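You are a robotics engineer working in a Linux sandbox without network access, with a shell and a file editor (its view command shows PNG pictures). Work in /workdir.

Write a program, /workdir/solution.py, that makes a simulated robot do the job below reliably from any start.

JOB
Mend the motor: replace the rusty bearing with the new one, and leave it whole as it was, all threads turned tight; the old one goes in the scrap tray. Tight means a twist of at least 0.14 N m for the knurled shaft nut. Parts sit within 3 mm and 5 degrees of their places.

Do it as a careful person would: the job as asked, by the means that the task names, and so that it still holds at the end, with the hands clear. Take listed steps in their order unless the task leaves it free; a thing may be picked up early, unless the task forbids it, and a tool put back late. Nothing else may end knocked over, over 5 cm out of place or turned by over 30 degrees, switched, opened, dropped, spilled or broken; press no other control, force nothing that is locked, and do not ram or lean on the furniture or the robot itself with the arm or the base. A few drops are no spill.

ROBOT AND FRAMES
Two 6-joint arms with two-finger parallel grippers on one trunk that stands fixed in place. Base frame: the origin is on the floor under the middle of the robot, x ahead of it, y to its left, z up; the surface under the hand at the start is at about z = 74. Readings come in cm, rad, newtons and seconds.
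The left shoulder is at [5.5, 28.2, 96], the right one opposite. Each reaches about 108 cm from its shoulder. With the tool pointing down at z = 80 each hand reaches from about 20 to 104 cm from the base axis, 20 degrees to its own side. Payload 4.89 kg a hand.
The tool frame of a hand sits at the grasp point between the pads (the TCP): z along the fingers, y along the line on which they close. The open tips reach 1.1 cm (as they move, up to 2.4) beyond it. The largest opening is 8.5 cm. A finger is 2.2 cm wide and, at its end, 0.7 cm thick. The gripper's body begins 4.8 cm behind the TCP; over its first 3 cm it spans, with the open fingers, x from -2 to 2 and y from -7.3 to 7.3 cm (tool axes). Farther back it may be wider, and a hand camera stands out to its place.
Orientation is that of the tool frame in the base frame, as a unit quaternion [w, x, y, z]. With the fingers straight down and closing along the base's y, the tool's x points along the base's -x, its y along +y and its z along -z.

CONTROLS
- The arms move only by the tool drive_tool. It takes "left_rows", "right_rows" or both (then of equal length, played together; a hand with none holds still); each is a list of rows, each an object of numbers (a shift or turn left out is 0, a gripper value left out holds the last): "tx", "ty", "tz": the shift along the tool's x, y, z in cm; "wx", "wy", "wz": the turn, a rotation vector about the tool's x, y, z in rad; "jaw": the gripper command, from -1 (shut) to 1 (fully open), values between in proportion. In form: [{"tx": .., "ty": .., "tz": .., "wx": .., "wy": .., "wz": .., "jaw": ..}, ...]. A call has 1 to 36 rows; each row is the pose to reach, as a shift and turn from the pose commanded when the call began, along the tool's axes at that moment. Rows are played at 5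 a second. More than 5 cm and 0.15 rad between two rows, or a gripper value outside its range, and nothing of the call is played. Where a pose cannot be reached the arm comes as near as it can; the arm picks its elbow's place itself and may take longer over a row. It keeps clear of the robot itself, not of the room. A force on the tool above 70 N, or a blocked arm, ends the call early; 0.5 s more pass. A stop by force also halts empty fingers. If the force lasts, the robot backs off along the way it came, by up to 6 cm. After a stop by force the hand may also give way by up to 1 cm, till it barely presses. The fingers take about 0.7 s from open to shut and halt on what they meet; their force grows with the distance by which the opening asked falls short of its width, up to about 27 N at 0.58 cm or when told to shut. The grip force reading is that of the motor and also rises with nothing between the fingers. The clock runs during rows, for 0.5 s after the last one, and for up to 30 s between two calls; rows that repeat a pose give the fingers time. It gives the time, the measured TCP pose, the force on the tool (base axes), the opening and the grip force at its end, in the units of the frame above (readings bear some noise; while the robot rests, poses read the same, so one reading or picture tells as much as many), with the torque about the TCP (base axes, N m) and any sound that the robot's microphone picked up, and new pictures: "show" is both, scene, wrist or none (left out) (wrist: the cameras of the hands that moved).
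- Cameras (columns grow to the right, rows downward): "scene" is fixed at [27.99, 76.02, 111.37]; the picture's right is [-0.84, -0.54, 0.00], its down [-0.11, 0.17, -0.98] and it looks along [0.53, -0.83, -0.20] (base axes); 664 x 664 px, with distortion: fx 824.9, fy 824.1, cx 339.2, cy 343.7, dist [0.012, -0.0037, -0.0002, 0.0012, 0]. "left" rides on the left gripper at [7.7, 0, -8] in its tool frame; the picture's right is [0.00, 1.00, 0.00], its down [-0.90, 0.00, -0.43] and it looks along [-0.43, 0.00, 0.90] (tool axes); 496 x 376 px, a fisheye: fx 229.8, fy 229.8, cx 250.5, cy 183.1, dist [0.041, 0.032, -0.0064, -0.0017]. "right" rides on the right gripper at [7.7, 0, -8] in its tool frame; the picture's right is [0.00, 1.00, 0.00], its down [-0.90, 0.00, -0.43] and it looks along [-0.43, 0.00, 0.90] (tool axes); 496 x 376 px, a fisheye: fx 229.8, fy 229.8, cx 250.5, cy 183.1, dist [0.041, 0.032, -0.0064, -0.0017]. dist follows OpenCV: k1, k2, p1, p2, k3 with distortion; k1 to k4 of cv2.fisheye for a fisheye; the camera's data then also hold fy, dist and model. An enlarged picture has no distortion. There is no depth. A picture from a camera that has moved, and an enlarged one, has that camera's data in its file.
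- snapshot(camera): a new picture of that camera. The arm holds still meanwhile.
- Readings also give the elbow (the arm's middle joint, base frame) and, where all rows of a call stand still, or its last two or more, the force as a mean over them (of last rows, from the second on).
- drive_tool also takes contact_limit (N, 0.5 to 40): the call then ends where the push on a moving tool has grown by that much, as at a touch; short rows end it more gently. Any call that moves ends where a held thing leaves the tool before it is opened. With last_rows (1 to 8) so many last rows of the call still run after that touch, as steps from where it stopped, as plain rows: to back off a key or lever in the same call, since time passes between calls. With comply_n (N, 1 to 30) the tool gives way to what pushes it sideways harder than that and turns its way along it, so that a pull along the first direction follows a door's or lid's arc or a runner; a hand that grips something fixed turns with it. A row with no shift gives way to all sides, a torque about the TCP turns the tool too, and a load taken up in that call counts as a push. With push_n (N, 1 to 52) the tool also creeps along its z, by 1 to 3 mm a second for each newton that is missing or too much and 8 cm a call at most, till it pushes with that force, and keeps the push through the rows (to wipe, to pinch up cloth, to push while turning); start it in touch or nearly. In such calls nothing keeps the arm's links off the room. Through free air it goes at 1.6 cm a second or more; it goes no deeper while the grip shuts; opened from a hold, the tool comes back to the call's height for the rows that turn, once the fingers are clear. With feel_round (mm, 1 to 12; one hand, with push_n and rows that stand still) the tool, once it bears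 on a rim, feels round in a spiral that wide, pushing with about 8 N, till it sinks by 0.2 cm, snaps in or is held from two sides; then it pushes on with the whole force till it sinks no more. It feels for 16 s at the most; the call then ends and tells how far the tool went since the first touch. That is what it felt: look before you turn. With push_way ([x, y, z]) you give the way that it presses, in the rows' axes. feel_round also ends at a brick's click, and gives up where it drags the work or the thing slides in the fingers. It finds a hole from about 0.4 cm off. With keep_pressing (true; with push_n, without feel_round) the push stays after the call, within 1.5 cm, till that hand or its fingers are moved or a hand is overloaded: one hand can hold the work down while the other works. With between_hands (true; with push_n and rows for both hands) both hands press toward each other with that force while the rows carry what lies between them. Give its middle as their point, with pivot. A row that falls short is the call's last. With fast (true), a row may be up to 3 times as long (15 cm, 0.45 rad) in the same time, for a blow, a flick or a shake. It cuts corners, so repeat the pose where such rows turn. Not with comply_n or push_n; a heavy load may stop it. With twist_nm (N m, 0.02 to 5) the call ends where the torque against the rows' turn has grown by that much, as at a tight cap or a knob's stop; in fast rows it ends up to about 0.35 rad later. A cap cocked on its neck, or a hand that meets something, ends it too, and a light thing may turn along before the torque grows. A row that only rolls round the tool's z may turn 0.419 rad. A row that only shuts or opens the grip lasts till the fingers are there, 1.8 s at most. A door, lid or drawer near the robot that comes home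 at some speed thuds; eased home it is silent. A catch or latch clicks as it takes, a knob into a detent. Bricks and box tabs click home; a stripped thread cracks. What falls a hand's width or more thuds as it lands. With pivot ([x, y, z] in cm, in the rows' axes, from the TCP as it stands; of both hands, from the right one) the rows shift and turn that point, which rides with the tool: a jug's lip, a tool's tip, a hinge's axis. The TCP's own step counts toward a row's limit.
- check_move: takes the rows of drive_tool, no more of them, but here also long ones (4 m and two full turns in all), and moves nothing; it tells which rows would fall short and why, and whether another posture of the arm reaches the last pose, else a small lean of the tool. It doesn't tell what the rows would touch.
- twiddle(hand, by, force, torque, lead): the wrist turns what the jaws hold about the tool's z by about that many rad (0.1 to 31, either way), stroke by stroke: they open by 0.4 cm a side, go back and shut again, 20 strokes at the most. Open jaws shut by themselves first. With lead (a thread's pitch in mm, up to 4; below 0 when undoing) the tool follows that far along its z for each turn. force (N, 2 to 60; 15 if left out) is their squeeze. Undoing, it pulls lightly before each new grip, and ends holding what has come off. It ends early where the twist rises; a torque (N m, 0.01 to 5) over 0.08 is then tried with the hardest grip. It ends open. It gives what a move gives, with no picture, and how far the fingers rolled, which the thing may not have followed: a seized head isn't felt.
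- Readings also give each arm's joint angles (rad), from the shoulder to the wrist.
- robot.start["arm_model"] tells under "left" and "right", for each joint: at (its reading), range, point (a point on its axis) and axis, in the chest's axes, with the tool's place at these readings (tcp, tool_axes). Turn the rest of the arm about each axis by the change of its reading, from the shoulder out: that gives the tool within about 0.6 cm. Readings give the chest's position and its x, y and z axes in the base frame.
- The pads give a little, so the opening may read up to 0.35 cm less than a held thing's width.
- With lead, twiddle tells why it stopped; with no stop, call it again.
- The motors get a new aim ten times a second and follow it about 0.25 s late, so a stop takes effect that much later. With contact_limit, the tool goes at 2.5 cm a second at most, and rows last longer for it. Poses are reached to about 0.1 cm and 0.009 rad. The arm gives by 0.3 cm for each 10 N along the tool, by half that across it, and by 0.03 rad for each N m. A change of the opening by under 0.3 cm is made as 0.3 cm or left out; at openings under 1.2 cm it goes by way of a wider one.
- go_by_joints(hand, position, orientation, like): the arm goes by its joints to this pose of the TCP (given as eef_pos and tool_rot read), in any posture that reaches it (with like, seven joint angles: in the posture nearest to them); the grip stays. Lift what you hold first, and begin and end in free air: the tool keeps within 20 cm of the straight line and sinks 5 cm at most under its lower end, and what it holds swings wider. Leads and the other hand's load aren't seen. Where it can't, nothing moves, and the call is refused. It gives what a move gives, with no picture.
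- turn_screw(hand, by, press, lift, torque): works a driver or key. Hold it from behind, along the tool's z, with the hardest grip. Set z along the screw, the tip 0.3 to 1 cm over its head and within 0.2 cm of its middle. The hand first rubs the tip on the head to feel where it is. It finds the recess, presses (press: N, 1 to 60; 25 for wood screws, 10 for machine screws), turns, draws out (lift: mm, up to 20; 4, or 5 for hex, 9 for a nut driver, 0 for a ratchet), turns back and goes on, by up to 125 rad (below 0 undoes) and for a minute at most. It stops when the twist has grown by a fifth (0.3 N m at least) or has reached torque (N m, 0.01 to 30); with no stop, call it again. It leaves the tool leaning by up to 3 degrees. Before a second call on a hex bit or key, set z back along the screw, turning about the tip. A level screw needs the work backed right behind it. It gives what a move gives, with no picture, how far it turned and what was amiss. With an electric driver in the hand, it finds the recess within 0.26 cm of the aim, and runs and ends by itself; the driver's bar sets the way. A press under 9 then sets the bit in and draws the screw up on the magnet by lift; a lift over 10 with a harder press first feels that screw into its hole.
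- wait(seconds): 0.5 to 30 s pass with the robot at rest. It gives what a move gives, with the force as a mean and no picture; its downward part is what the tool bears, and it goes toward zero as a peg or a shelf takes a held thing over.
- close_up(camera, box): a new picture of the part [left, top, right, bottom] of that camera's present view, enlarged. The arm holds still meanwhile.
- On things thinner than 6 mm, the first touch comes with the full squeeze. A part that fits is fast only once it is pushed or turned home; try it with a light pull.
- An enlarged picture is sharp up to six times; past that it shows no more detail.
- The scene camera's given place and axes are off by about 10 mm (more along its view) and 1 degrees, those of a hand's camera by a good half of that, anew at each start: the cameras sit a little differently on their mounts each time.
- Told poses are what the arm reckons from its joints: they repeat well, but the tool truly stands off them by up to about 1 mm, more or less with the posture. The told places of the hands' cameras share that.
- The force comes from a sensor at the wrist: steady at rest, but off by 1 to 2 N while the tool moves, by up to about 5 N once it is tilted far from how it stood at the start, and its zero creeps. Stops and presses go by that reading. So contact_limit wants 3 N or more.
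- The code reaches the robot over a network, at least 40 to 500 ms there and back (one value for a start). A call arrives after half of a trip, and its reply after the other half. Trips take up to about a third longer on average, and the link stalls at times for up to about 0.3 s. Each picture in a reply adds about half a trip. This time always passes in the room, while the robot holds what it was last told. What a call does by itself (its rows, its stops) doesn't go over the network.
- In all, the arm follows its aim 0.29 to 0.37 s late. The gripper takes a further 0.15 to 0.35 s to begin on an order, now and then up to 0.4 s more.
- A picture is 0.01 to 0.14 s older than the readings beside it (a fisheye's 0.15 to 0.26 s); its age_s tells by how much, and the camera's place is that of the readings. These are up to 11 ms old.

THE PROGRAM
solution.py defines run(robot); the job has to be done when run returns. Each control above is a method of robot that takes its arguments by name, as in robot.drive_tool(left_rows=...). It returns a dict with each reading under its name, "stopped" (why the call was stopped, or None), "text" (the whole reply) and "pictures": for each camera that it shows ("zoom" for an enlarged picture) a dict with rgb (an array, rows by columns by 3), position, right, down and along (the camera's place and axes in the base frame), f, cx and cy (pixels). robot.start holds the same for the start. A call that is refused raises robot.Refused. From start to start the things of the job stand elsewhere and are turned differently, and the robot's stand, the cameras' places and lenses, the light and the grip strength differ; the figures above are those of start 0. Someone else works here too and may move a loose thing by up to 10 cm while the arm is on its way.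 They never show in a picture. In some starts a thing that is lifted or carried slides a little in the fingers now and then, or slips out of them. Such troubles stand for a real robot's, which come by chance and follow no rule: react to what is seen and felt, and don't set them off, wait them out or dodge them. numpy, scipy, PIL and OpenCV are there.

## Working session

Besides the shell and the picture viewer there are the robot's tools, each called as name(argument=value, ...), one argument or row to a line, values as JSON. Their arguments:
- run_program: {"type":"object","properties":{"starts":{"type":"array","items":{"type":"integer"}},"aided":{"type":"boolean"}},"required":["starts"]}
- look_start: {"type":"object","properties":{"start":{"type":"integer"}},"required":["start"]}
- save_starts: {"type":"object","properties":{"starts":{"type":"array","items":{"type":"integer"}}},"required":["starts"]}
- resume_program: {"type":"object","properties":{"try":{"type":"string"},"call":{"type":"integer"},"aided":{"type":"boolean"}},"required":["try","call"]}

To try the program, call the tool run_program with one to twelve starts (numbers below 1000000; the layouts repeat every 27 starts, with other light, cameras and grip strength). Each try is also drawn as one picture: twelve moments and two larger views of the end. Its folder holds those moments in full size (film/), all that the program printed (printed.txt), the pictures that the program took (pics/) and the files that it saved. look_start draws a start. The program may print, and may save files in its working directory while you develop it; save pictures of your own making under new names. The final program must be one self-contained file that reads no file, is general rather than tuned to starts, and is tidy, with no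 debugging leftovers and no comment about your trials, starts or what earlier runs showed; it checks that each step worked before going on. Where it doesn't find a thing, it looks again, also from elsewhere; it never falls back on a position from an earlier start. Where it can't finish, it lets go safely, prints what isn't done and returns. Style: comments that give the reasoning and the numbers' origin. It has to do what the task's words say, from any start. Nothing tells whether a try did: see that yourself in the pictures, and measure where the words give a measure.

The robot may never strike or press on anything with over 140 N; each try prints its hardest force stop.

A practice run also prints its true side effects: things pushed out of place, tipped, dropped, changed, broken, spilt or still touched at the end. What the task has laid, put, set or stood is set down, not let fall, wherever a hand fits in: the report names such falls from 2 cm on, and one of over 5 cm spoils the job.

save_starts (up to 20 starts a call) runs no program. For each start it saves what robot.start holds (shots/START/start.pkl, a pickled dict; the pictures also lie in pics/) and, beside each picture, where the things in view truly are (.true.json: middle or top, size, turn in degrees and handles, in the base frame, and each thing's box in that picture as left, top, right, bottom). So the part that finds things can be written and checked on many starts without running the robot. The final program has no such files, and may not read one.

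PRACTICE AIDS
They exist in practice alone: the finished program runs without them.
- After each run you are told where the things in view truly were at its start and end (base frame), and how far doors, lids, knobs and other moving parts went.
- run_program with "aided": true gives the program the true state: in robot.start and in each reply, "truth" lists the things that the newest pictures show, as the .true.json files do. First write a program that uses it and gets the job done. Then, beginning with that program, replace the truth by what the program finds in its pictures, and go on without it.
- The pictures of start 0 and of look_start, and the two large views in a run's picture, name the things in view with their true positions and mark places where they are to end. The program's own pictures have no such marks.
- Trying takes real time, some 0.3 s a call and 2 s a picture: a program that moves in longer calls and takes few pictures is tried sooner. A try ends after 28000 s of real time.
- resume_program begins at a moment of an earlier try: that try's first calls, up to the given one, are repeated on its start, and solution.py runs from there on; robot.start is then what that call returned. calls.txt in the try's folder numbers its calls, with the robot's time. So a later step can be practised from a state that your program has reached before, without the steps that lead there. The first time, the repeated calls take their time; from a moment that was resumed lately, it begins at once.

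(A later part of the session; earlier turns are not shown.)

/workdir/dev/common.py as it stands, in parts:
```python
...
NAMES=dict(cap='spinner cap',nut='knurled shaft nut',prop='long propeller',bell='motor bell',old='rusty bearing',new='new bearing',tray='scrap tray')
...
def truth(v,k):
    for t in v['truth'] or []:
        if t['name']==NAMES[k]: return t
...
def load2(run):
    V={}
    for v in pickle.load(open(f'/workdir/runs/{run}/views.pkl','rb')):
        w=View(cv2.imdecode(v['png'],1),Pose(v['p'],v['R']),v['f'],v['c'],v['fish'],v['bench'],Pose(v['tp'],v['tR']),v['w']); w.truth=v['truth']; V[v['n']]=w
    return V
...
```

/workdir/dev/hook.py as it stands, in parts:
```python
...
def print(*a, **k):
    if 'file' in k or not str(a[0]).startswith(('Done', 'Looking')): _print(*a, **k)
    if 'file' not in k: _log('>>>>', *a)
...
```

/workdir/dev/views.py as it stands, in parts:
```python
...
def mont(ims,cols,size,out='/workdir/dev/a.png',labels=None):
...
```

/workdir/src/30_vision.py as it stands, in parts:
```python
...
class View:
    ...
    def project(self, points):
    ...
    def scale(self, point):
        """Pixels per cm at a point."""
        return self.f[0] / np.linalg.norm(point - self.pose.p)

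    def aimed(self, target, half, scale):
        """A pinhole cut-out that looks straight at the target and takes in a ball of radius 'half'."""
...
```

```bash
cd /workdir && cat dev/hook.py dev/x_drop.py dev/common.py dev/summ.py dev/lg.sh dev/sub.py; ls dev runs | head -120
```

```text
# ---- dev hook ----
import sys as _sys, time as _time, traceback as _tb, pickle as _pk
np.set_printoptions(precision=2, suppress=True, linewidth=200)
_LOG = open('log.txt', 'w')
_S = dict(n=0, truth={}, clock=0, views=[])
_NAMES = {'shaft nut': 'knurled shaft nut', 'propeller': 'long propeller'}
def _log(*a):
    print(*a, file=_LOG, flush=True)
_print = print
def print(*a, **k):
    if 'file' in k or not str(a[0]).startswith(('Done', 'Looking')): _print(*a, **k)
    if 'file' not in k: _log('>>>>', *a)
def _stack():
    names = [f.name for f in _tb.extract_stack() if f.name not in ('call', '_stack', 'run', '_run', 'persist', 'drive', 'follow', 'wrapped', '<module>', '_run_code', '_run_module_as_main', '_drop_drive')]
    return '/'.join(names[-3:])
class _Proxy:
    def __init__(s, robot):
        s._r = robot; s.start = robot.start; s.Refused = robot.Refused
        for t in robot.start.get('truth') or []: _S['truth'][t['name']] = t
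    def __getattr__(s, name):
        def call(**kw):
            r = getattr(s._r, name)(**kw)
            _S['n'] += 1; _S['clock'] = r.get('clock', _S['clock'])
            side = 'right' if 'right_rows' in kw or kw.get('camera') == 'right' else 'left'
            if r.get('truth') and r.get('pictures'):
                _S['truth'] = {t['name']: t for t in r['truth']}
            if side + '_tool_rot' not in r:
                _log(f"{_S['n']} {side[0]} {_stack()} {name}", r['text'][:200] if _S['n'] < 5 else ''); return r
            w, x, y, z = r[side + '_tool_rot']
            ang = angles_of(Rotation.from_quat([x, y, z, w]).as_matrix())
            o = {k: v for k, v in kw.items() if not k.endswith('rows') and k not in ('push_way', 'camera', 'box')}
            heard = r['text'].partition('heard')[2].split('\n')[0][:40]
            extra = ('REACH ' if 'out of reach' in r['text'] else '') + (str(r['stopped'])[:70] if r['stopped'] else '') + (' HEARD' + heard if heard else '')
            _log(f"{_S['n']} [{r['clock']:.0f}] {side[0]} {_stack()} {'' if name == 'drive_tool' else name} n{len(kw.get(side + '_rows', []))} {o or ''} p{np.array(r[side + '_eef_pos'])} a{ang} f{np.round(r[side + '_ft_force'])} t{r[side + '_torque'][2]} w{r[side + '_gripper_width']} g{r[side + '_gripper_force']} {extra}")
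            return r
        return call
def _cmp(part, pose):
    t = _S['truth'].get(_NAMES.get(part.name, part.name))
    if pose is None: return f"None true {t and t['centre']} tilt {t and t['tilt']}"
    out = f"mid {part.middle(pose)} lean {np.degrees(pose.lean):.0f} yaw {np.degrees(heading(pose.R[:, 0])):.1f}"
    if t: out += f" ERR {part.middle(pose) - t['centre']} ttilt {t['tilt']} tyaw {t['yaw']}"
    return out
def _wrap(cls, name, after):
    f = getattr(cls, name)
    def wrapped(self, *a, **k):
        t0 = _time.process_time(); r = f(self, *a, **k)
        _log(f'   # {name} {_time.process_time() - t0:.1f}s', after(self, r, *a)); return r
    setattr(cls, name, wrapped)
_fit = fit
def fit(part, view, *a, **k):
    pose, score = _fit(part, view, *a, **k)
    _log(f'      fit {part.name} n{len(a[0])} q{score:.2f}', '' if pose is None else f'{part.middle(pose)} lean {np.degrees(pose.lean):.0f}')
    return pose, score
_wrap(Handler, 'inspect', lambda s, r, part, pose: part.name + ' ' + _cmp(part, r))
_wrap(Handler, 'calibrate', lambda s, r, part, pose: f'{_cmp(part, r)} fix {s.arm.fix.p} {Rotation.from_matrix(s.arm.fix.R).as_rotvec() * 57.3}')
_wrap(Handler, 'check_load', lambda s, r: f'{r is not None} held {s.arm.held.p} ' + _cmp(s.arm.load, s.arm.pose * s.arm.held))
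_wrap(Handler, 'plan_rest', lambda s, r, *a: r and f'{r.p} {angles_of(r.R)}')
_wrap(Handler, 'plan_grasp', lambda s, r, *a: f'{r[0].p} {angles_of(r[0].R)} {r[1:]}')
_wrap(Scene, 'learn', lambda s, r, v: f"tray {s.tray and (s.tray.p, round(np.degrees(heading(s.tray.R[:, 0]))))} true {[(t['centre'], t['yaw']) for t in _S['truth'].values() if t['name'] == 'scrap tray']}")
_wrap(Scene, 'find_leaflet', lambda s, r: f"{s.leaflet and (s.leaflet.p, round(np.degrees(heading(s.leaflet.R[:, 0]))))} true {[(t['centre'], t['yaw']) for t in _S['truth'].values() if t['name'] == 'motor leaflet']}")
_wrap(Scene, 'find_plate', lambda s, r, v: r and r.p)
_wrap(Scene, 'suspects', lambda s, r, *a: np.round(r, 1).tolist())
_wrap(Repair, 'feel_bench', lambda s, r: s.scene.top)
_view_of = Arm.view_of
def _vo(self, picture, pose):
    v = _view_of(self, picture, pose)
    if picture is not self.lens:
        _S['views'].append(dict(n=_S['n'], png=cv2.imencode('.jpg', v.rgb, [cv2.IMWRITE_JPEG_QUALITY, 96])[1], p=pose.p, R=pose.R, f=v.f, c=v.centre, fish=v.fisheye, bench=v.bench, tp=v.tool.p, tR=v.tool.R, w=v.opening, truth=dict(_S['truth'])))
    return v
Arm.view_of = _vo
#EXTRA
_run = run
def run(robot):
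    t0 = _time.time()
    try:
        _run(_Proxy(robot))
    except Exception:
        _log(_tb.format_exc()); _print(_tb.format_exc()[-350:])
    finally:
        _pk.dump(_S['views'], open('views.pkl', 'wb'))
        _print('calls', _S['n'], 'clock', _S['clock'], 'real', round(_time.time() - t0))
_drive = Arm.drive
_D = dict(rng=None, done={}, p=0.5, most=1)
def _drop_drive(self, rows, **options):
    if _D['rng'] is None: _D['rng'] = np.random.default_rng(int(self.lens['rgb'].sum()) + 7)
    rng, part, where = _D['rng'], self.load, _stack()
    if part is not None and 'travel' in where and len(rows) > 5 and _D['done'].get(part, 0) < _D['most'] and rng.random() < _D['p']:
        _D['done'][part] = _D['done'].get(part, 0) + 1
        k = int(rng.integers(0, len(rows) - 2))
        rows = [dict(r) for r in rows[:k + 3]]
        for r in rows[k:]: r['jaw'] = min(2 * (self.opening + 0.8) / OPEN - 1, 1)
        self.robot.drive_tool(**{self.side + '_rows': rows})
        _log('>>>> INJECTED DROP', part.name)
        return _drive(self, [{'jaw': 2 * self.asked / OPEN - 1}])
    return _drive(self, rows, **options)
Arm.drive = _drop_drive
import sys,glob,time,pickle; sys.path.insert(0,'/workdir/dev')
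for _f in sorted(glob.glob('/workdir/src/[1-7]*.py')): exec(compile(open(_f).read(),_f,'exec'))
from views import load, mont
np.set_printoptions(precision=2,suppress=True,linewidth=170)
RUNS=('012_start0','012_start5','012_start9','012_start12','012_start17','012_start26')
NAMES=dict(cap='spinner cap',nut='knurled shaft nut',prop='long propeller',bell='motor bell',old='rusty bearing',new='new bearing',tray='scrap tray')
PARTS=dict(cap=CAP,nut=NUT,prop=PROPELLER,bell=BELL,old=OLD,new=NEW)
def tipz(w): return 1.1+np.sqrt(5.75**2-(3.7-(8.5-w)/2)**2)-4.4
def mk(v,fix=Pose(np.zeros(3)),bench=None):
    pic=v['pic']; T=Pose(v['p'],v['R']); w=v['w']
    return View(pic['rgb'],Pose(pic['position'],np.c_[pic['right'],pic['down'],pic['along']])*fix,[pic['f'],pic.get('fy',pic['f'])],[pic['cx'],pic['cy']],pic.get('dist'),bench,T,w)
def truth(v,k):
    for t in v['truth'] or []:
        if t['name']==NAMES[k]: return t
def tpose(v,k):
    t=truth(v,k)
    if t is None: return None
    return Pose(np.r_[t['centre'][:2],t['foot_top_z'][0]],turn(Z*np.radians(t['yaw'])))
def draw(view,part,pose,bl=[],img=None,col=(0,255,0)):
    img=view.rgb.copy() if img is None else img
    P,uv,ac,_=view.edges_of(part,pose,bl,96)
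    for u in uv: cv2.circle(img,tuple(np.round(u*16).astype(int)),12,col,-1,cv2.LINE_AA,4)
    return img
def play(*s): return np.diag(np.array(s,float))
def load2(run):
    V={}
    for v in pickle.load(open(f'/workdir/runs/{run}/views.pkl','rb')):
        w=View(cv2.imdecode(v['png'],1),Pose(v['p'],v['R']),v['f'],v['c'],v['fish'],v['bench'],Pose(v['tp'],v['tR']),v['w']); w.truth=v['truth']; V[v['n']]=w
    return V
def tp2(w,k,off=(0,0,0)):
    t=w.truth[NAMES[k]]; return PARTS[k].placed(np.array(t['centre'])+off,turn(Z*np.radians(t['yaw'])))
import sys,re,glob,numpy as np
for d in sorted(sum([glob.glob(f'/workdir/runs/{a}*') for a in sys.argv[1:]],[])):
    L=open(d+'/log.txt').read().split('\n'); q={}; err={}; last=None; notes=[]; slow=0; fm=0
    for l in L:
        m=re.match(r'\s+fit (.*) n(\d+) q([\d.]+)',l)
        if m: last=(last or [])+[float(m[3])]
        m=re.match(r'\s+# (inspect|check_load|calibrate) ([\d.]+)s (.*)',l)
        if m:
            slow=max(slow,float(m[2]))
            e=re.search(r'ERR \[(.*?)\]',l); 
            if e:
                e=np.array(e[1].split(),float); err.setdefault(m[1],[]).append(e)
                if np.abs(e).max()>0.25: notes.append(l.strip()[:170])
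            elif 'None' in l or 'False' in l: notes.append(l.strip()[:170])
            if last: q.setdefault(m[1],[]).append(max(last))
        if l.startswith('   #') or re.match(r'\d',l): last=None
        m=re.search(r' f\[(.*?)\]',l)
        if m: fm=max(fm,np.abs(np.array(m[1].split(),float)).max())
        if 'REACH' in l or 'thud' in l or 'crack' in l or ('>>>>' in l and 'Done' not in l): notes.append(l[:170])
    tw=[float(m[1]) for l in L for m in [re.search(r'screw_down/roll  n1 .* t([-\d.]+) ',l)] if m]
    print(d.split('/')[-1],' '.join(f'{k[:4]}: q{min(q.get(k,[9])):.2f} e{np.abs(v).max(0)}' for k,v in err.items()),f'cpu{slow} f{fm:.0f} tw{tw[-1:]}',[l.split()[-1][:5] for l in L if '# feel_bench' in l],'snap' if any('snap' in l and 'HEARD' in l for l in L) else '')
    for n in notes[:14]: print('    ',n)
#!/bin/bash
# lg.sh run frompattern [count]
sed -n "/$2/,\$p" /workdir/runs/$1/log.txt | grep -v -E "close_up close_up|snapshot snapshot|regrip|look_at/(travel|grip)|# learn" | sed -e 's/stopped in row/STOP/; s/([a-z]* hand): //; s/the force on the tool chan.*//; s/contact_limit/cl/; s/a\[[-0. ]*\]//; s/f\[[-0. ]*\]//; s/_run_code\///; s/  */ /g; s/np.float64//g' | cut -c1-${4:-170} | head -${3:-60}
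def sub(p,*pairs):
    p='/workdir/src/'+p if '/' not in p else p
    s=open(p).read()
    for a,b in pairs:
        assert s.count(a)==1,(p,a,s.count(a))
        s=s.replace(a,b)
    open(p,'w').write(s)
def between(p,a,b,new):
    p='/workdir/src/'+p if '/' not in p else p
    s=open(p).read(); assert s.count(a)==1,(a,s.count(a)); i=s.index(a); j=s.index(b,i) if b else len(s)
    open(p,'w').write(s[:i]+new+s[j:])
dev:
a.png
b.png
collect.py
common.py
fix.pkl
hook.py
lg.sh
lib0.py
lib1.py
m1.png
m2.png
mont.py
sub.py
summ.py
survey.py
survey.txt
survey2.py
t_cal.py
t_col.py
t_fit.py
t_geom.py
t_hand.py
t_lay.py
t_p.py
t_p2.py
t_p3.py
t_q.py
t_scene.py
t_scene2.py
t_shape.py
views.py
x_drop.py

runs:
002_start1
004_start21
005_start21
006_start21
007_start21
008_start21
009_start21
010_start21
011_start21
012_start0
012_start12
012_start17
012_start26
012_start5
012_start9
013_start0
013_start13
013_start21
013_start9
014_start21
015_start100
015_start101
015_start102
015_start103
015_start104
015_start105
015_start106
015_start107
016_start108
016_start109
016_start110
016_start111
016_start112
016_start113
016_start114
016_start115
```

```bash
cd /workdir && grep -n -E "fit|calibrate|>>>>" runs/016_start110/log.txt | grep -v "close_up" | cut -c1-200 | head -40; grep -h "# calibrate" runs/01[3-6]*/log.txt | cut -c1-200
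```

```text
28:      fit spinner cap n1 q0.69 [79.88 18.07 84.79] lean 5
29:21 [42] l get_bearings/calibrate/travel  n6  p[75.01 26.13 98.64] a[-0.  0.  0.] f[-0. -1.  0.] t-0.01 w8.53 g0.1 
31:      fit spinner cap n1 q0.86 [80.39 18.05 84.07] lean 1
32:23 [45] l get_bearings/calibrate/travel  n9  p[74.98 10.06 98.55] a[-0.  0.  0.] f[ 0. -0.  0.] t0.01 w8.53 g0.0 
34:      fit spinner cap n1 q0.88 [80.4  18.13 83.98] lean 1
35:25 [49] l get_bearings/calibrate/travel  n15  p[79.84 17.14 92.64] a[ 1.45  0.   -0.  ] f[ 1. -1.  0.] t0.02 w8.53 g0.0 
37:      fit spinner cap n1 q0.84 [79.83 17.49 84.07] lean 1
38:27 [55] l get_bearings/calibrate/travel  n24  p[79.93 18.9  92.65] a[-1.22  0.   -0.  ] f[ 1. -0.  0.] t0.0 w8.53 g0.1 
39:28 [57] l get_bearings/calibrate/travel  n3  p[79.85 19.04 92.62] a[-1.45  0.   -0.  ] f[ 0. -0.  0.] t0.0 w8.53 g0.1 
41:      fit spinner cap n1 q0.54 [80.93 18.91 86.27] lean 3
42:30 [61] l get_bearings/calibrate/travel  n14  p[78.95 18.1  92.69] a[ 0. -0.  0.] f[0. 0. 0.] t0.0 w8.53 g0.0 
44:      fit spinner cap n1 q0.90 [80.45 18.08 84.07] lean 1
45:   # calibrate 0.8s None true [80.5, 17.5, 85.6] tilt 0 fix [0. 0. 0.] [0. 0. 0.]
46:>>>> Trying again: the views of the cap do not agree.
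73:      fit spinner cap n1 q0.69 [79.88 18.09 84.8 ] lean 5
74:51 [99] l get_bearings/calibrate/travel  n6  p[75.03 26.09 98.59] a[-0.  0.  0.] f[-0. -1.  0.] t0.0 w8.53 g0.0 
76:      fit spinner cap n1 q0.86 [80.38 18.05 84.08] lean 1
77:53 [102] l get_bearings/calibrate/travel  n9  p[74.95 10.06 98.66] a[-0.  0.  0.] f[-0.  0.  0.] t0.0 w8.53 g0.2 
79:      fit spinner cap n1 q0.90 [80.4  18.12 83.98] lean 1
80:55 [106] l get_bearings/calibrate/travel  n15  p[79.87 17.1  92.69] a[1.45 0.   0.  ] f[-0.  0.  0.] t0.01 w8.53 g0.2 
82:      fit spinner cap n1 q0.84 [79.83 17.5  84.08] lean 1
83:57 [112] l get_bearings/calibrate/travel  n24  p[79.92 18.91 92.61] a[-1.22 -0.   -0.  ] f[ 0. -1. -0.] t0.0 w8.53 g0.0 
84:58 [113] l get_bearings/calibrate/travel  n3  p[79.86 19.11 92.62] a[-1.45  0.   -0.  ] f[-0. -1. -0.] t0.0 w8.53 g0.1 
86:      fit spinner cap n1 q0.53 [80.92 18.93 86.27] lean 3
87:60 [117] l get_bearings/calibrate/travel  n14  p[78.95 18.09 92.64] a[-0.01  0.   -0.  ] f[ 0. -0.  0.] t0.02 w8.53 g0.1 
89:      fit spinner cap n1 q0.42 [79.45 18.12 85.34] lean 1
90:   # calibrate 0.9s None true [80.5, 17.5, 85.6] tilt 0 fix [0. 0. 0.] [0. 0. 0.]
91:>>>> Trying again: the views of the cap do not agree.
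119:      fit spinner cap n1 q0.68 [79.92 18.08 84.77] lean 5
120:82 [157] l get_bearings/calibrate/travel  n6  p[75.01 26.07 98.66] a[-0. -0.  0.] f[-0. -0.  0.] t-0.01 w8.53 g0.1 
122:      fit spinner cap n1 q0.87 [80.39 18.07 84.09] lean 1
123:84 [160] l get_bearings/calibrate/travel  n9  p[75.01 10.09 98.47] a[-0.  0. -0.] f[ 0.  0. -1.] t0.0 w8.53 g0.1 
125:      fit spinner cap n1 q0.89 [80.39 18.11 84.01] lean 1
126:86 [164] l get_bearings/calibrate/travel  n15  p[79.95 17.13 92.65] a[ 1.45  0.   -0.  ] f[-0.  0.  0.] t0.02 w8.53 g0.0 
128:      fit spinner cap n1 q0.85 [79.84 17.5  84.09] lean 1
129:88 [170] l get_bearings/calibrate/travel  n24  p[79.95 18.94 92.62] a[-1.22  0.    0.  ] f[ 0. -1.  0.] t0.0 w8.53 g0.1 
130:89 [171] l get_bearings/calibrate/travel  n3  p[79.89 19.03 92.61] a[-1.45  0.    0.  ] f[ 1. -0.  0.] t0.01 w8.53 g0.0 
132:      fit spinner cap n1 q0.53 [80.95 18.91 86.31] lean 3
133:91 [175] l get_bearings/calibrate/travel  n14  p[79.04 18.09 92.6 ] a[-0.   -0.01 -0.  ] f[ 0. -0.  0.] t-0.01 w8.53 g0.1 
135:      fit spinner cap n1 q0.38 [79.44 18.1  85.4 ] lean 1
   # calibrate 0.9s mid [80.49  7.4  85.65] lean 0 yaw 0.0 ERR [-0.01 -0.1   0.05] ttilt 0 tyaw -90.0 fix [0.64 0.28 0.41] [ 0.2  -0.1  -0.44]
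   # calibrate 1.3s mid [ 80.6  -11.87  74.9 ] lean 0 yaw 0.2 ERR [0.1  0.03 0.  ] ttilt 0 tyaw -90.0 fix [0.23 0.24 0.33] [-0.4  -0.08  0.53]
   # calibrate 0.8s mid [80.52  2.47 85.66] lean 0 yaw 0.0 ERR [ 0.02 -0.03  0.06] ttilt 0 tyaw -90.0 fix [ 0.59 -0.02  0.33] [ 0.02  0.   -0.41]
   # calibrate 0.8s mid [85.48  2.53 85.62] lean 0 yaw 0.0 ERR [-0.02  0.03  0.02] ttilt 0 tyaw -90.0 fix [ 0.2   0.07 -0.87] [-0.13  0.25  0.54]
   # calibrate 1.3s mid [ 81.06 -23.78  74.47] lean 0 yaw 0.0 ERR [-0.04  0.02 -0.03] ttilt 0 tyaw -72.0 fix [-0.42  0.24 -0.54] [-0.11 -0.03  0.52]
   # calibrate 0.8s mid [80.54  7.59 85.58] lean 0 yaw 0.0 ERR [ 0.04  0.09 -0.02] ttilt 0 tyaw -90.0 fix [0.85 0.56 0.25] [-0.14  0.2  -0.28]
   # calibrate 0.8s mid [90.47 17.39 85.72] lean 0 yaw 0.0 ERR [-0.03 -0.11  0.12] ttilt 0 tyaw -90.0 fix [-0.15 -0.23  0.12] [-0.26  0.15  0.21]
   # calibrate 0.8s mid [85.5 22.5 85.6] lean 0 yaw 0.0 ERR [-0. -0.  0.] ttilt 0 tyaw -90.0 fix [-0.09 -0.06 -0.34] [-0.02 -0.09  0.44]
   # calibrate 0.8s mid [80.52 12.57 85.64] lean 0 yaw 0.0 ERR [0.02 0.07 0.04] ttilt 0 tyaw -90.0 fix [ 0.19  0.06 -0.05] [-0.21 -0.12  0.25]
   # calibrate 0.7s mid [80.47 17.39 85.58] lean 0 yaw 0.0 ERR [-0.03 -0.11 -0.02] ttilt 0 tyaw -90.0 fix [-0.   -0.16 -0.62] [ 0.25 -0.18 -0.04]
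   # calibrate 0.8s mid [75.45  2.55 85.62] lean 0 yaw 0.0 ERR [-0.05  0.05  0.02] ttilt 0 tyaw -90.0 fix [-0.18 -0.41 -0.71] [-0.33  0.6  -0.15]
   # calibrate 0.8s mid [75.61 17.59 85.66] lean 0 yaw 0.0 ERR [0.11 0.09 0.06] ttilt 0 tyaw -90.0 fix [-0.32 -0.03 -0.01] [-0.35  0.12 -0.04]
   # calibrate 0.8s mid [80.45  2.51 85.65] lean 0 yaw 0.0 ERR [-0.05  0.01  0.05] ttilt 0 tyaw -90.0 fix [-0.39  0.31 -0.16] [ 0.    0.15 -0.17]
   # calibrate 1.1s None true [80.5, 2.6, 85.8] tilt 0 fix [0. 0. 0.] [0. 0. 0.]
   # calibrate 0.8s None true [80.5, 17.5, 85.6] tilt 0 fix [0. 0. 0.] [0. 0. 0.]
   # calibrate 0.9s None true [80.5, 17.5, 85.6] tilt 0 fix [0. 0. 0.] [0. 0. 0.]
   # calibrate 0.8s None true [80.5, 17.5, 85.6] tilt 0 fix [0. 0. 0.] [0. 0. 0.]
   # calibrate 0.9s None true [80.5, 17.5, 85.6] tilt 0 fix [0. 0. 0.] [0. 0. 0.]
   # calibrate 0.9s None true [80.5, 17.5, 85.6] tilt 0 fix [0. 0. 0.] [0. 0. 0.]
   # calibrate 0.8s None true [80.5, 17.5, 85.6] tilt 0 fix [0. 0. 0.] [0. 0. 0.]
   # calibrate 0.8s None true [80.5, 17.5, 85.6] tilt 0 fix [0. 0. 0.] [0. 0. 0.]
   # calibrate 0.8s None true [80.5, 17.5, 85.6] tilt 0 fix [0. 0. 0.] [0. 0. 0.]
   # calibrate 0.8s None true [80.5, 17.5, 85.6] tilt 0 fix [0. 0. 0.] [0. 0. 0.]
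   # calibrate 0.8s None true [80.5, 17.5, 85.6] tilt 0 fix [0. 0. 0.] [0. 0. 0.]
   # calibrate 0.8s None true [80.5, 17.5, 85.6] tilt 0 fix [0. 0. 0.] [0. 0. 0.]
   # calibrate 0.9s None true [80.5, 17.5, 85.6] tilt 0 fix [0. 0. 0.] [0. 0. 0.]
   # calibrate 0.8s None true [80.5, 17.5, 85.6] tilt 0 fix [0. 0. 0.] [0. 0. 0.]
   # calibrate 0.9s None true [80.5, 17.5, 85.6] tilt 0 fix [0. 0. 0.] [0. 0. 0.]
   # calibrate 0.8s mid [85.51 22.45 85.62] lean 0 yaw 0.0 ERR [ 0.01 -0.05  0.02] ttilt 0 tyaw -90.0 fix [0.23 0.16 0.08] [-0.21  0.32 -0.03]
   # calibrate 0.8s mid [85.49  7.54 85.57] lean 0 yaw 0.0 ERR [-0.01  0.04 -0.03] ttilt 0 tyaw -90.0 fix [ 0.08 -0.15 -0.64] [-0.16  0.23 -0.63]
   # calibrate 0.8s mid [85.54 22.5  85.65] lean 0 yaw 0.0 ERR [0.04 0.   0.05] ttilt 0 tyaw -90.0 fix [ 0.27 -0.01 -0.43] [ 0.22 -0.39 -0.04]
   # calibrate 0.8s mid [80.55  7.5  85.72] lean 0 yaw 0.0 ERR [ 0.05 -0.    0.12] ttilt 0 tyaw -90.0 fix [ 0.41  0.43 -0.79] [-0.15  0.17 -0.32]
   # calibrate 0.8s mid [75.43  7.49 85.63] lean 0 yaw 0.0 ERR [-0.07 -0.01  0.03] ttilt 0 tyaw -90.0 fix [-0.05  0.27 -0.2 ] [ 0.11 -0.11  0.03]
   # calibrate 1.1s None true [28.5, -35.7, 0.5] tilt 180 fix [0. 0. 0.] [0. 0. 0.]
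```

```bash
cd /workdir && dev/lg.sh 016_start111 "INJECTED DROP shaft nut" 120 150
```

```text
>>>> INJECTED DROP shaft nut
114 [227] l park/set_down/travel n1 p[88.4 31.14 88.16] t0.01 w1.88 g0.2 
>>>> Trying again: the shaft nut slipped out of the fingers.
115 [228] l recover wait n0 {'seconds': 1} p[88.4 31.14 88.16] f[-0. -1. -0.] t0.01 w1.88 g0.1 
116 [230] l recover/grip n1 p[88.4 31.14 88.16] f[-1. -1. -0.] t0.01 w4.4 g0.0 
>>>> Looking for the shaft nut.
117 [232] l search/overview/travel n5 p[85.36 31.16 92.95] a[-0.01 -0.01 0.01] f[ 1. -1. -0.] t0.01 w4.4 g0.0 
118 [234] l search/overview/grip n1 p[85.36 31.15 92.94] a[-0.01 -0.01 0.01] f[ 1. -1. -1.] t0.01 w8.53 g0.0 
 # suspects 0.0s [[92.5, 66.0, 75.3], [79.5, 66.0, 75.3], [85.0, 66.0, 75.3], [88.0, 31.0, 75.3]]
 fit shaft nut n118 q0.38 [91.64 66.53 75.59] lean 147
 fit shaft nut n118 q0.33 [79.23 64.89 75.68] lean 47
 fit shaft nut n118 q0.33 [82.83 65.22 75.54] lean 42
 fit shaft nut n118 q0.03 [89.85 32.04 75.67] lean 90
 fit shaft nut n118 q0.40 [86.32 30.21 82.67] lean 107
 fit shaft nut n118 q0.28 [84.89 30.54 84.97] lean 70
 fit shaft nut n1 q0.17 [85.51 22.44 83.68] lean 0
125 [245] l search/overview/travel n14 p[88.44 31.07 92.99] a[-1.5 0. 0.01] t0.0 w8.53 g0.0 
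 # suspects 0.0s [[89.0, 31.0, 75.3], [65.5, 45.5, 75.3], [65.5, 10.0, 75.3], [65.5, 22.0, 75.3], [65.5, 36.0, 75.3], [84.5, 15.5, 75.3], [98.5, 7.5, 
 fit shaft nut n118 q0.62 [88.83 30.61 73.97] lean 16
 fit shaft nut n118 q0.51 [66.68 46.93 75.65] lean 50
 fit shaft nut n118 q0.58 [68.96 11.9 77.01] lean 90
 fit shaft nut n1 q0.01 [70.21 13.44 77.14] lean 90
 fit shaft nut n118 q0.06 [71.06 12.6 75.8 ] lean 74
 # inspect 1.6s shaft nut None true [88.9, 30.9, 74.7] tilt 180
132 [260] l search/overview/travel n20 p[88.37 31.1 93.08] a[ 1.5 -0. -0. ] f[-1. -1. -1.] t0.0 w8.53 g0.1 
 # suspects 0.0s [[89.0, 30.5, 75.3], [65.5, 16.0, 75.3], [111.5, 46.5, 75.3], [65.5, 27.5, 75.3], [65.5, 23.5, 75.3], [85.5, 17.0, 75.3], [84.0, 33.0
 fit shaft nut n118 q0.72 [88.91 30.86 74.61] lean 179
 fit shaft nut n1 q0.73 [88.87 30.86 74.64] lean 180
 fit shaft nut n1 q0.69 [88.88 30.9 74.6 ] lean 180
 # inspect 1.7s shaft nut mid [88.87 30.87 74.66] lean 180 yaw 0.1 ERR [-0.03 -0.03 -0.04] ttilt 180 tyaw -26.0
 # plan_grasp 0.2s [89.14 31.34 76.7 ] [-2.09 -0.45 0. ] ((3.0), (3.8))
139 [277] l take/pick/grip n1 p[88.71 28.39 85.38] a[ 1.5 -0. -0. ] t0.01 w3.84 g0.0 
140 [283] l take/pick/travel n24 p[89.6 31.42 86.38] a[-0.82 -0.29 0. ] f[-1. -0. -1.] t0.05 w3.84 g0.1 
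141 [287] l take/pick/travel n14 p[90.14 32.97 85.7 ] a[-2.1 -0.45 -0. ] f[ 0. -1. -1.] t-0.04 w3.84 g0.0 
142 [290] l take/pick/travel n3 {'cl': 6} p[90.08 33.05 80.76] a[-2.1 -0.45 -0. ] f[ 0. -1. -0.] t-0.06 w3.84 g0.0 
143 [293] l take_off/take/pick n3 {'cl': 5} p[89.12 31.31 76.73] a[-2.09 -0.45 0. ] f[-0. -1. -1.] t-0.02 w3.84 g0.0 
144 [294] l pick/close_on/grip n1 p[89.14 31.31 76.76] a[-2.09 -0.45 0. ] f[ 0. -1. -0.] t-0.03 w3.0 g33.1 
145 [297] l take_off/take/pick n3 {'cl': 15} p[90.12 33.03 80.69] a[-2.09 -0.45 0. ] f[-0. -2. -1.] t-0.06 w3.0 g32.9 
 # plan_rest 0.1s [75.47 26.63 76.03] [-2.09 1.1 0. ]
146 [302] l park/set_down/travel n19 p[75.49 26.7 79.98] a[-2.09 1.1 -0. ] t-0.03 w3.0 g33.6 
 fit shaft nut n1 q0.30 [76.49 28.42 79.33] lean 91
 fit shaft nut n1 q0.18 [77.13 29.45 77.87] lean 81
 fit shaft nut n25 q0.39 [76.73 28.91 78.78] lean 26
148 [304] l park/set_down/check_load n1 p[75.49 26.7 79.99] a[-2.09 1.1 -0. ] t-0.01 w3.0 g32.8 
 # check_load 0.6s False held [ 0.15 -0. 1.49] mid [76.54 28.51 79.44] lean 91 yaw -29.6 ERR [ 0.04 0.01 -0.06] ttilt 91 tyaw -30.0
149 [306] l park/set_down/lower n3 {'cl': 5} p[75.5 26.7 76.54] a[-2.09 1.1 -0. ] f[-1. 0. -0.] t-0.1 w3.0 g33.5 
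150 [309] l park/set_down/lower n15 {'cl': 3} p[75.51 26.69 76.04] a[-2.1 1.1 0. ] f[-1. -0. 0.] t-0.07 w3.0 g33.1 STOP 8 
151 [310] l set_down/release/grip n1 p[75.51 26.69 76.04] a[-2.09 1.1 -0. ] f[-1. 0. 0.] t-0.04 w4.16 g0.0 
 fit shaft nut n1 q0.09 [76.6 29.38 75.29] lean 93
 fit shaft nut n118 q0.35 [76.22 28.72 75.24] lean 23
 # inspect 1.3s shaft nut None true [76.2, 28.7, 75.4] tilt 90
>>>> Looking for the shaft nut.
155 [322] l search/overview/travel n20 p[73.18 27.95 92.93] a[-0. -0.01 -0.01] f[-1. 0. -0.] t0.0 w4.48 g0.1 
156 [324] l search/overview/grip n1 p[73.18 27.95 92.93] a[-0.01 -0.01 -0.01] f[-1. 0. -1.] t0.01 w8.48 g0.1 
 # suspects 0.0s [[97.0, -1.5, 75.3], [69.5, 65.5, 75.3], [76.5, 28.5, 75.3], [96.5, 35.5, 75.3], [81.0, 65.5, 75.3], [96.0, 31.5, 75.3], [97.0, 13.0,
 fit shaft nut n118 q0.49 [98.9 -1.14 75.82] lean 62
 fit shaft nut n118 q0.42 [68.1 65.11 75.83] lean 135
 fit shaft nut n118 q0.54 [76.2 28.9 75.7] lean 90
 fit shaft nut n1 q0.29 [76.37 28.96 75.36] lean 91
 fit shaft nut n118 q0.36 [76.43 29.1 74.67] lean 16
 # inspect 1.5s shaft nut None true [76.2, 28.7, 75.4] tilt 90
163 [338] l search/overview/travel n24 p[76.18 27.9 93.02] a[-1.5 0. 0. ] t0.0 w8.48 g0.1 
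 # suspects 0.0s [[65.5, 11.5, 75.3], [76.0, 29.0, 75.3], [96.0, 18.5, 75.3], [88.5, 22.5, 75.3], [88.5, 26.5, 75.3]]
 fit shaft nut n118 q0.54 [65.67 14.65 76.17] lean 111
 fit shaft nut n1 q0.10 [64.37 13.43 75.99] lean 105
 fit shaft nut n118 q0.58 [63.31 14.19 77.08] lean 118
 fit shaft nut n1 q0.57 [65.06 12.72 74.53] lean 112
 fit shaft nut n118 q0.60 [65.14 14.21 74.3 ] lean 111
 # inspect 3.0s shaft nut None true [76.2, 28.7, 75.4] tilt 90
170 [356] l search/overview/travel n23 p[76.18 27.95 92.98] a[ 1.51 0. -0. ] f[-0. -0. -1.] t0.0 w8.48 g0.0 
 # suspects 0.0s [[76.5, 29.0, 75.3], [71.5, 64.0, 75.3], [82.0, 63.5, 75.3], [90.5, 11.5, 75.3], [89.0, 28.0, 75.3]]
 fit shaft nut n118 q0.40 [76.24 28.64 75.08] lean 53
 fit shaft nut n118 q0.37 [72.07 63.31 75.09] lean 28
 fit shaft nut n118 q0.38 [81.67 63.28 75.11] lean 29
 fit shaft nut n118 q0.63 [90.52 12.11 75.89] lean 59
 fit shaft nut n118 q0.44 [86.18 15.6 83. ] lean 56
 fit shaft nut n118 q0.43 [84.73 16.82 85.33] lean 57
 fit shaft nut n1 q0.61 [89.68 14.03 75.77] lean 64
 fit shaft nut n118 q0.65 [90.01 14.05 75.94] lean 114
 fit shaft nut n1 q0.10 [88.91 15. 75.89] lean 113
 fit shaft nut n118 q0.12 [90.06 15.66 75.89] lean 55
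 fit shaft nut n118 q0.19 [87.13 12.12 83.16] lean 107
 # inspect 3.5s shaft nut None true [76.2, 28.7, 75.4] tilt 90
180 [379] l search/overview/travel n19 p[77.47 -2.52 99.89] a[ 0. -0.01 -0. ] t0.01 w8.48 g0.0 
 # suspects 0.0s [[76.5, 29.5, 75.3], [96.5, 27.5, 75.3], [96.5, 19.5, 75.3], [89.5, -0.5, 75.3], [93.5, -13.0, 75.3], [89.5, 22.5, 75.3], [89.5, 35.0
 fit shaft nut n118 q0.33 [76.15 28.63 75.23] lean 18
 fit shaft nut n118 q0.54 [96.15 28.07 75.72] lean 51
 # inspect 0.0s shaft nut None true [76.2, 28.7, 75.4] tilt 90
184 [388] l search/overview/travel n24 p[80.35 46.2 99.91] a[0. 0. 0.01] f[-1. -1. -0.] t0.01 w8.48 g0.1 
185 [389] l search/overview/travel n3 p[ 80.55 50.38 100.01] a[-0. 0. -0.01] f[-1. -0. -1.] t0.0 w8.48 g0.1 
 # suspects 0.0s [[76.0, 28.5, 75.3], [80.5, 26.5, 75.3], [108.0, 65.5, 75.3], [97.0, 35.5, 75.3], [88.0, 24.0, 75.3]]
 fit shaft nut n118 q0.37 [76.24 29.03 75.69] lean 44
 fit shaft nut n118 q0.43 [82.09 27.99 75.98] lean 126
 fit shaft nut n118 q0.49 [109.13 66.92 76.03] lean 90
 fit shaft nut n118 q0.34 [97.77 37.06 75.17] lean 32
 fit shaft nut n118 q0.36 [95.68 37.51 78.34] lean 90
 fit shaft nut n118 q0.44 [87.75 25.42 75.68] lean 115
 fit shaft nut n118 q0.53 [86.68 26.71 78.17] lean 111
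 fit shaft nut n118 q0.43 [83.99 29.24 83.02] lean 67
 fit shaft nut n118 q0.47 [82.28 34.34 85.29] lean 55
 fit shaft nut n1 q0.07 [86.08 26.59 79.22] lean 112
 fit shaft nut n118 q0.45 [84.82 26.33 75.54] lean 107
 fit shaft nut n118 q0.49 [86.02 27.21 78.42] lean 107
 # inspect 2.2s shaft nut None true [76.2, 28.7, 75.4] tilt 90
194 [410] l search/overview/travel n8 p[89.5 34.52 91.06] a[-1.8 -0. -0. ] f[-1. -0. -0.] t0.0 w8.48 g0.0 
 # suspects 0.0s [[66.0, 11.0, 75.3], [65.5, 25.0, 75.3], [66.0, 51.0, 75.3], [65.5, 34.0, 75.3], [75.5, 28.0, 75.3], [66.0, 40.5, 75.3], [98.5, 2.5, 
 fit shaft nut n118 q0.33 [66.68 11.69 75.76] lean 90
 fit shaft nut n118 q0.58 [66.58 23. 76.1 ] lean 90
 fit shaft nut n1 q0.09 [64.9 23.81 76.17] lean 89
 fit shaft nut n118 q0.47 [65.75 24.32 75.85] lean 112
 # inspect 1.5s shaft nut None true [76.2, 28.7, 75.4] tilt 90
201 [427] l search/overview/travel n13 p[89.46 10.44 90.9 ] a[ 1.8 -0. -0. ] f[-1. 0. 0.] t0.02 w8.48 g0.1 
 # suspects 0.0s [[66.0, -6.5, 75.3], [76.0, 29.5, 75.3], [66.0, 21.5, 75.3], [66.0, 7.5, 75.3], [66.0, 17.0, 75.3], [84.5, 23.5, 75.3]]
 fit shaft nut n118 q0.42 [67.01 -3.99 75.57] lean 45
 fit shaft nut n118 q0.40 [76.37 28.46 75.42] lean 61
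 fit shaft nut n118 q0.53 [68.55 21.44 77.1 ] lean 90
 fit shaft nut n1 q0.11 [66.72 21.03 76.99] lean 89
 fit shaft nut n118 q0.50 [66.9 22.66 76.94] lean 63
 # inspect 1.5s shaft nut None true [76.2, 28.7, 75.4] tilt 90
>>>> Giving up: the shaft nut is nowhere to be seen within reach. Not done: take off the shaft nut; take off the propeller; take off the motor bell; p
```

```bash
cd /workdir && cat dev/views.py; python - <<'E'
import sys; sys.path.insert(0,'dev')
from common import *
V=load2('016_start111')
for n,v in V.items():
    t=v.truth.get(NAMES['nut'])
    if t and t['tilt']>20 and v.fisheye is None: print(n,t['centre'],t['tilt'],t['yaw'],v.rgb.shape, np.round(v.project(np.array(t['centre']))), round(v.scale(np.array(t['centre']))))
print(t)
E
```

```text
import pickle,cv2,numpy as np,sys
def load(d):
    V=pickle.load(open(f'/workdir/runs/{d}/views.pkl','rb'))
    for v in V:
        v['pic']['rgb']=cv2.imdecode(v['pic']['png'],1); v['run']=d
    return V
def mont(ims,cols,size,out='/workdir/dev/a.png',labels=None):
    o=[]
    for n,i in enumerate(ims):
        k=size/max(i.shape[:2]); i=cv2.resize(i,None,fx=k,fy=k,interpolation=cv2.INTER_AREA if k<1 else cv2.INTER_CUBIC)
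        if not o: shape=i.shape
        b=np.zeros((max(shape[0],1),size,3),np.uint8); h=min(i.shape[0],b.shape[0]); b[:h,:min(size,i.shape[1])]=i[:h,:size,::-1]
        if labels: cv2.putText(b,str(labels[n]),(3,14),0,0.45,(0,255,255),1)
        o.append(b)
    while len(o)%cols: o.append(o[0]*0)
    cv2.imwrite(out,np.vstack([np.hstack(o[i:i+cols]) for i in range(0,len(o),cols)]))
120 [88.9, 30.9, 74.7] 180 -26.0 (496, 496, 3) [-528.  168.] 22
121 [88.9, 30.9, 74.7] 180 -26.0 (496, 496, 3) [-460.  460.] 19
122 [88.9, 30.9, 74.7] 180 -26.0 (496, 496, 3) [-506.  346.] 21
123 [88.9, 30.9, 74.7] 180 -26.0 (496, 496, 3) [248. 283.] 43
124 [88.9, 30.9, 74.7] 180 -26.0 (496, 496, 3) [706. 205.] 31
127 [88.9, 30.9, 74.7] 180 -26.0 (496, 496, 3) [242. 254.] 43
128 [88.9, 30.9, 74.7] 180 -26.0 (496, 496, 3) [653. 601.] 11
129 [88.9, 30.9, 74.7] 180 -26.0 (496, 496, 3) [ 879. -225.] 30
131 [88.9, 30.9, 74.7] 180 -26.0 (496, 496, 3) [1477.  400.] 29
134 [88.9, 30.9, 74.7] 180 -26.0 (496, 496, 3) [257. 272.] 43
136 [88.9, 30.9, 74.7] 180 -26.0 (496, 496, 3) [249. 245.] 59
138 [88.9, 30.9, 74.7] 180 -26.0 (496, 496, 3) [247. 256.] 58
147 [76.5, 28.5, 79.5] 91 -30.0 (496, 496, 3) [244. 213.] 64
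154 [76.2, 28.7, 75.4] 90 -30.0 (496, 496, 3) [221. 234.] 57
158 [76.2, 28.7, 75.4] 90 -30.0 (496, 496, 3) [ 897. -170.] 26
159 [76.2, 28.7, 75.4] 90 -30.0 (496, 496, 3) [-463.  410.] 21
160 [76.2, 28.7, 75.4] 90 -30.0 (496, 496, 3) [257. 247.] 46
162 [76.2, 28.7, 75.4] 90 -30.0 (496, 496, 3) [246. 223.] 56
165 [76.2, 28.7, 75.4] 90 -30.0 (496, 496, 3) [ 672. -313.] 42
167 [76.2, 28.7, 75.4] 90 -30.0 (496, 496, 3) [876. 610.] 35
169 [76.2, 28.7, 75.4] 90 -30.0 (496, 496, 3) [1377.  -88.] 41
172 [76.2, 28.7, 75.4] 90 -30.0 (496, 496, 3) [263. 251.] 44
173 [76.2, 28.7, 75.4] 90 -30.0 (496, 496, 3) [  72. -519.] 34
174 [76.2, 28.7, 75.4] 90 -30.0 (496, 496, 3) [ 336. -533.] 35
175 [76.2, 28.7, 75.4] 90 -30.0 (496, 496, 3) [802. 729.] 25
177 [76.2, 28.7, 75.4] 90 -30.0 (496, 496, 3) [ 1395. -1089.] 51
179 [76.2, 28.7, 75.4] 90 -30.0 (496, 496, 3) [1267.  454.] 39
182 [76.2, 28.7, 75.4] 90 -30.0 (496, 496, 3) [194. 271.] 15
183 [76.2, 28.7, 75.4] 90 -30.0 (496, 496, 3) [ 421. -205.] 19
187 [76.2, 28.7, 75.4] 90 -30.0 (496, 496, 3) [293. 287.] 21
188 [76.2, 28.7, 75.4] 90 -30.0 (496, 496, 3) [305. 160.] 21
189 [76.2, 28.7, 75.4] 90 -30.0 (496, 496, 3) [-918. -585.] 27
190 [76.2, 28.7, 75.4] 90 -30.0 (496, 496, 3) [-112. -391.] 29
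191 [76.2, 28.7, 75.4] 90 -30.0 (496, 496, 3) [303. -57.] 23
193 [76.2, 28.7, 75.4] 90 -30.0 (496, 496, 3) [-100.  440.] 40
196 [76.2, 28.7, 75.4] 90 -30.0 (496, 496, 3) [ 335. -174.] 28
197 [76.2, 28.7, 75.4] 90 -30.0 (496, 496, 3) [514.  83.] 28
200 [76.2, 28.7, 75.4] 90 -30.0 (496, 496, 3) [-397.  159.] 48
203 [76.2, 28.7, 75.4] 90 -30.0 (496, 496, 3) [-31. 723.] 7
204 [76.2, 28.7, 75.4] 90 -30.0 (496, 496, 3) [229. 214.] 28
205 [76.2, 28.7, 75.4] 90 -30.0 (496, 496, 3) [-125.  320.] 24
208 [76.2, 28.7, 75.4] 90 -30.0 (496, 496, 3) [ 345. -438.] 62
{'name': 'knurled shaft nut', 'centre': [76.2, 28.7, 75.4], 'size': [3.0, 3.0, 1.4], 'yaw': -30.0, 'tilt': 90, 'foot_top_z': [73.4, 77.3]}
```

```bash
cd /workdir && cat > dev/t_nut.py <<'E'
import sys; sys.path.insert(0,'dev')
from common import *
V=load2('016_start111')
ims=[];lab=[]
for n in (123,127,134,136,138,147,154,160,162,172,187,204):
    v=V[n]; t=v.truth[NAMES['nut']]; c=np.array(t['centre'])
    cut=v.aimed(c,2.8,60); ims.append(cut.rgb); lab.append(n)
mont(ims,4,300,labels=lab)
E
python dev/t_nut.py
```

```text
(no output)
```

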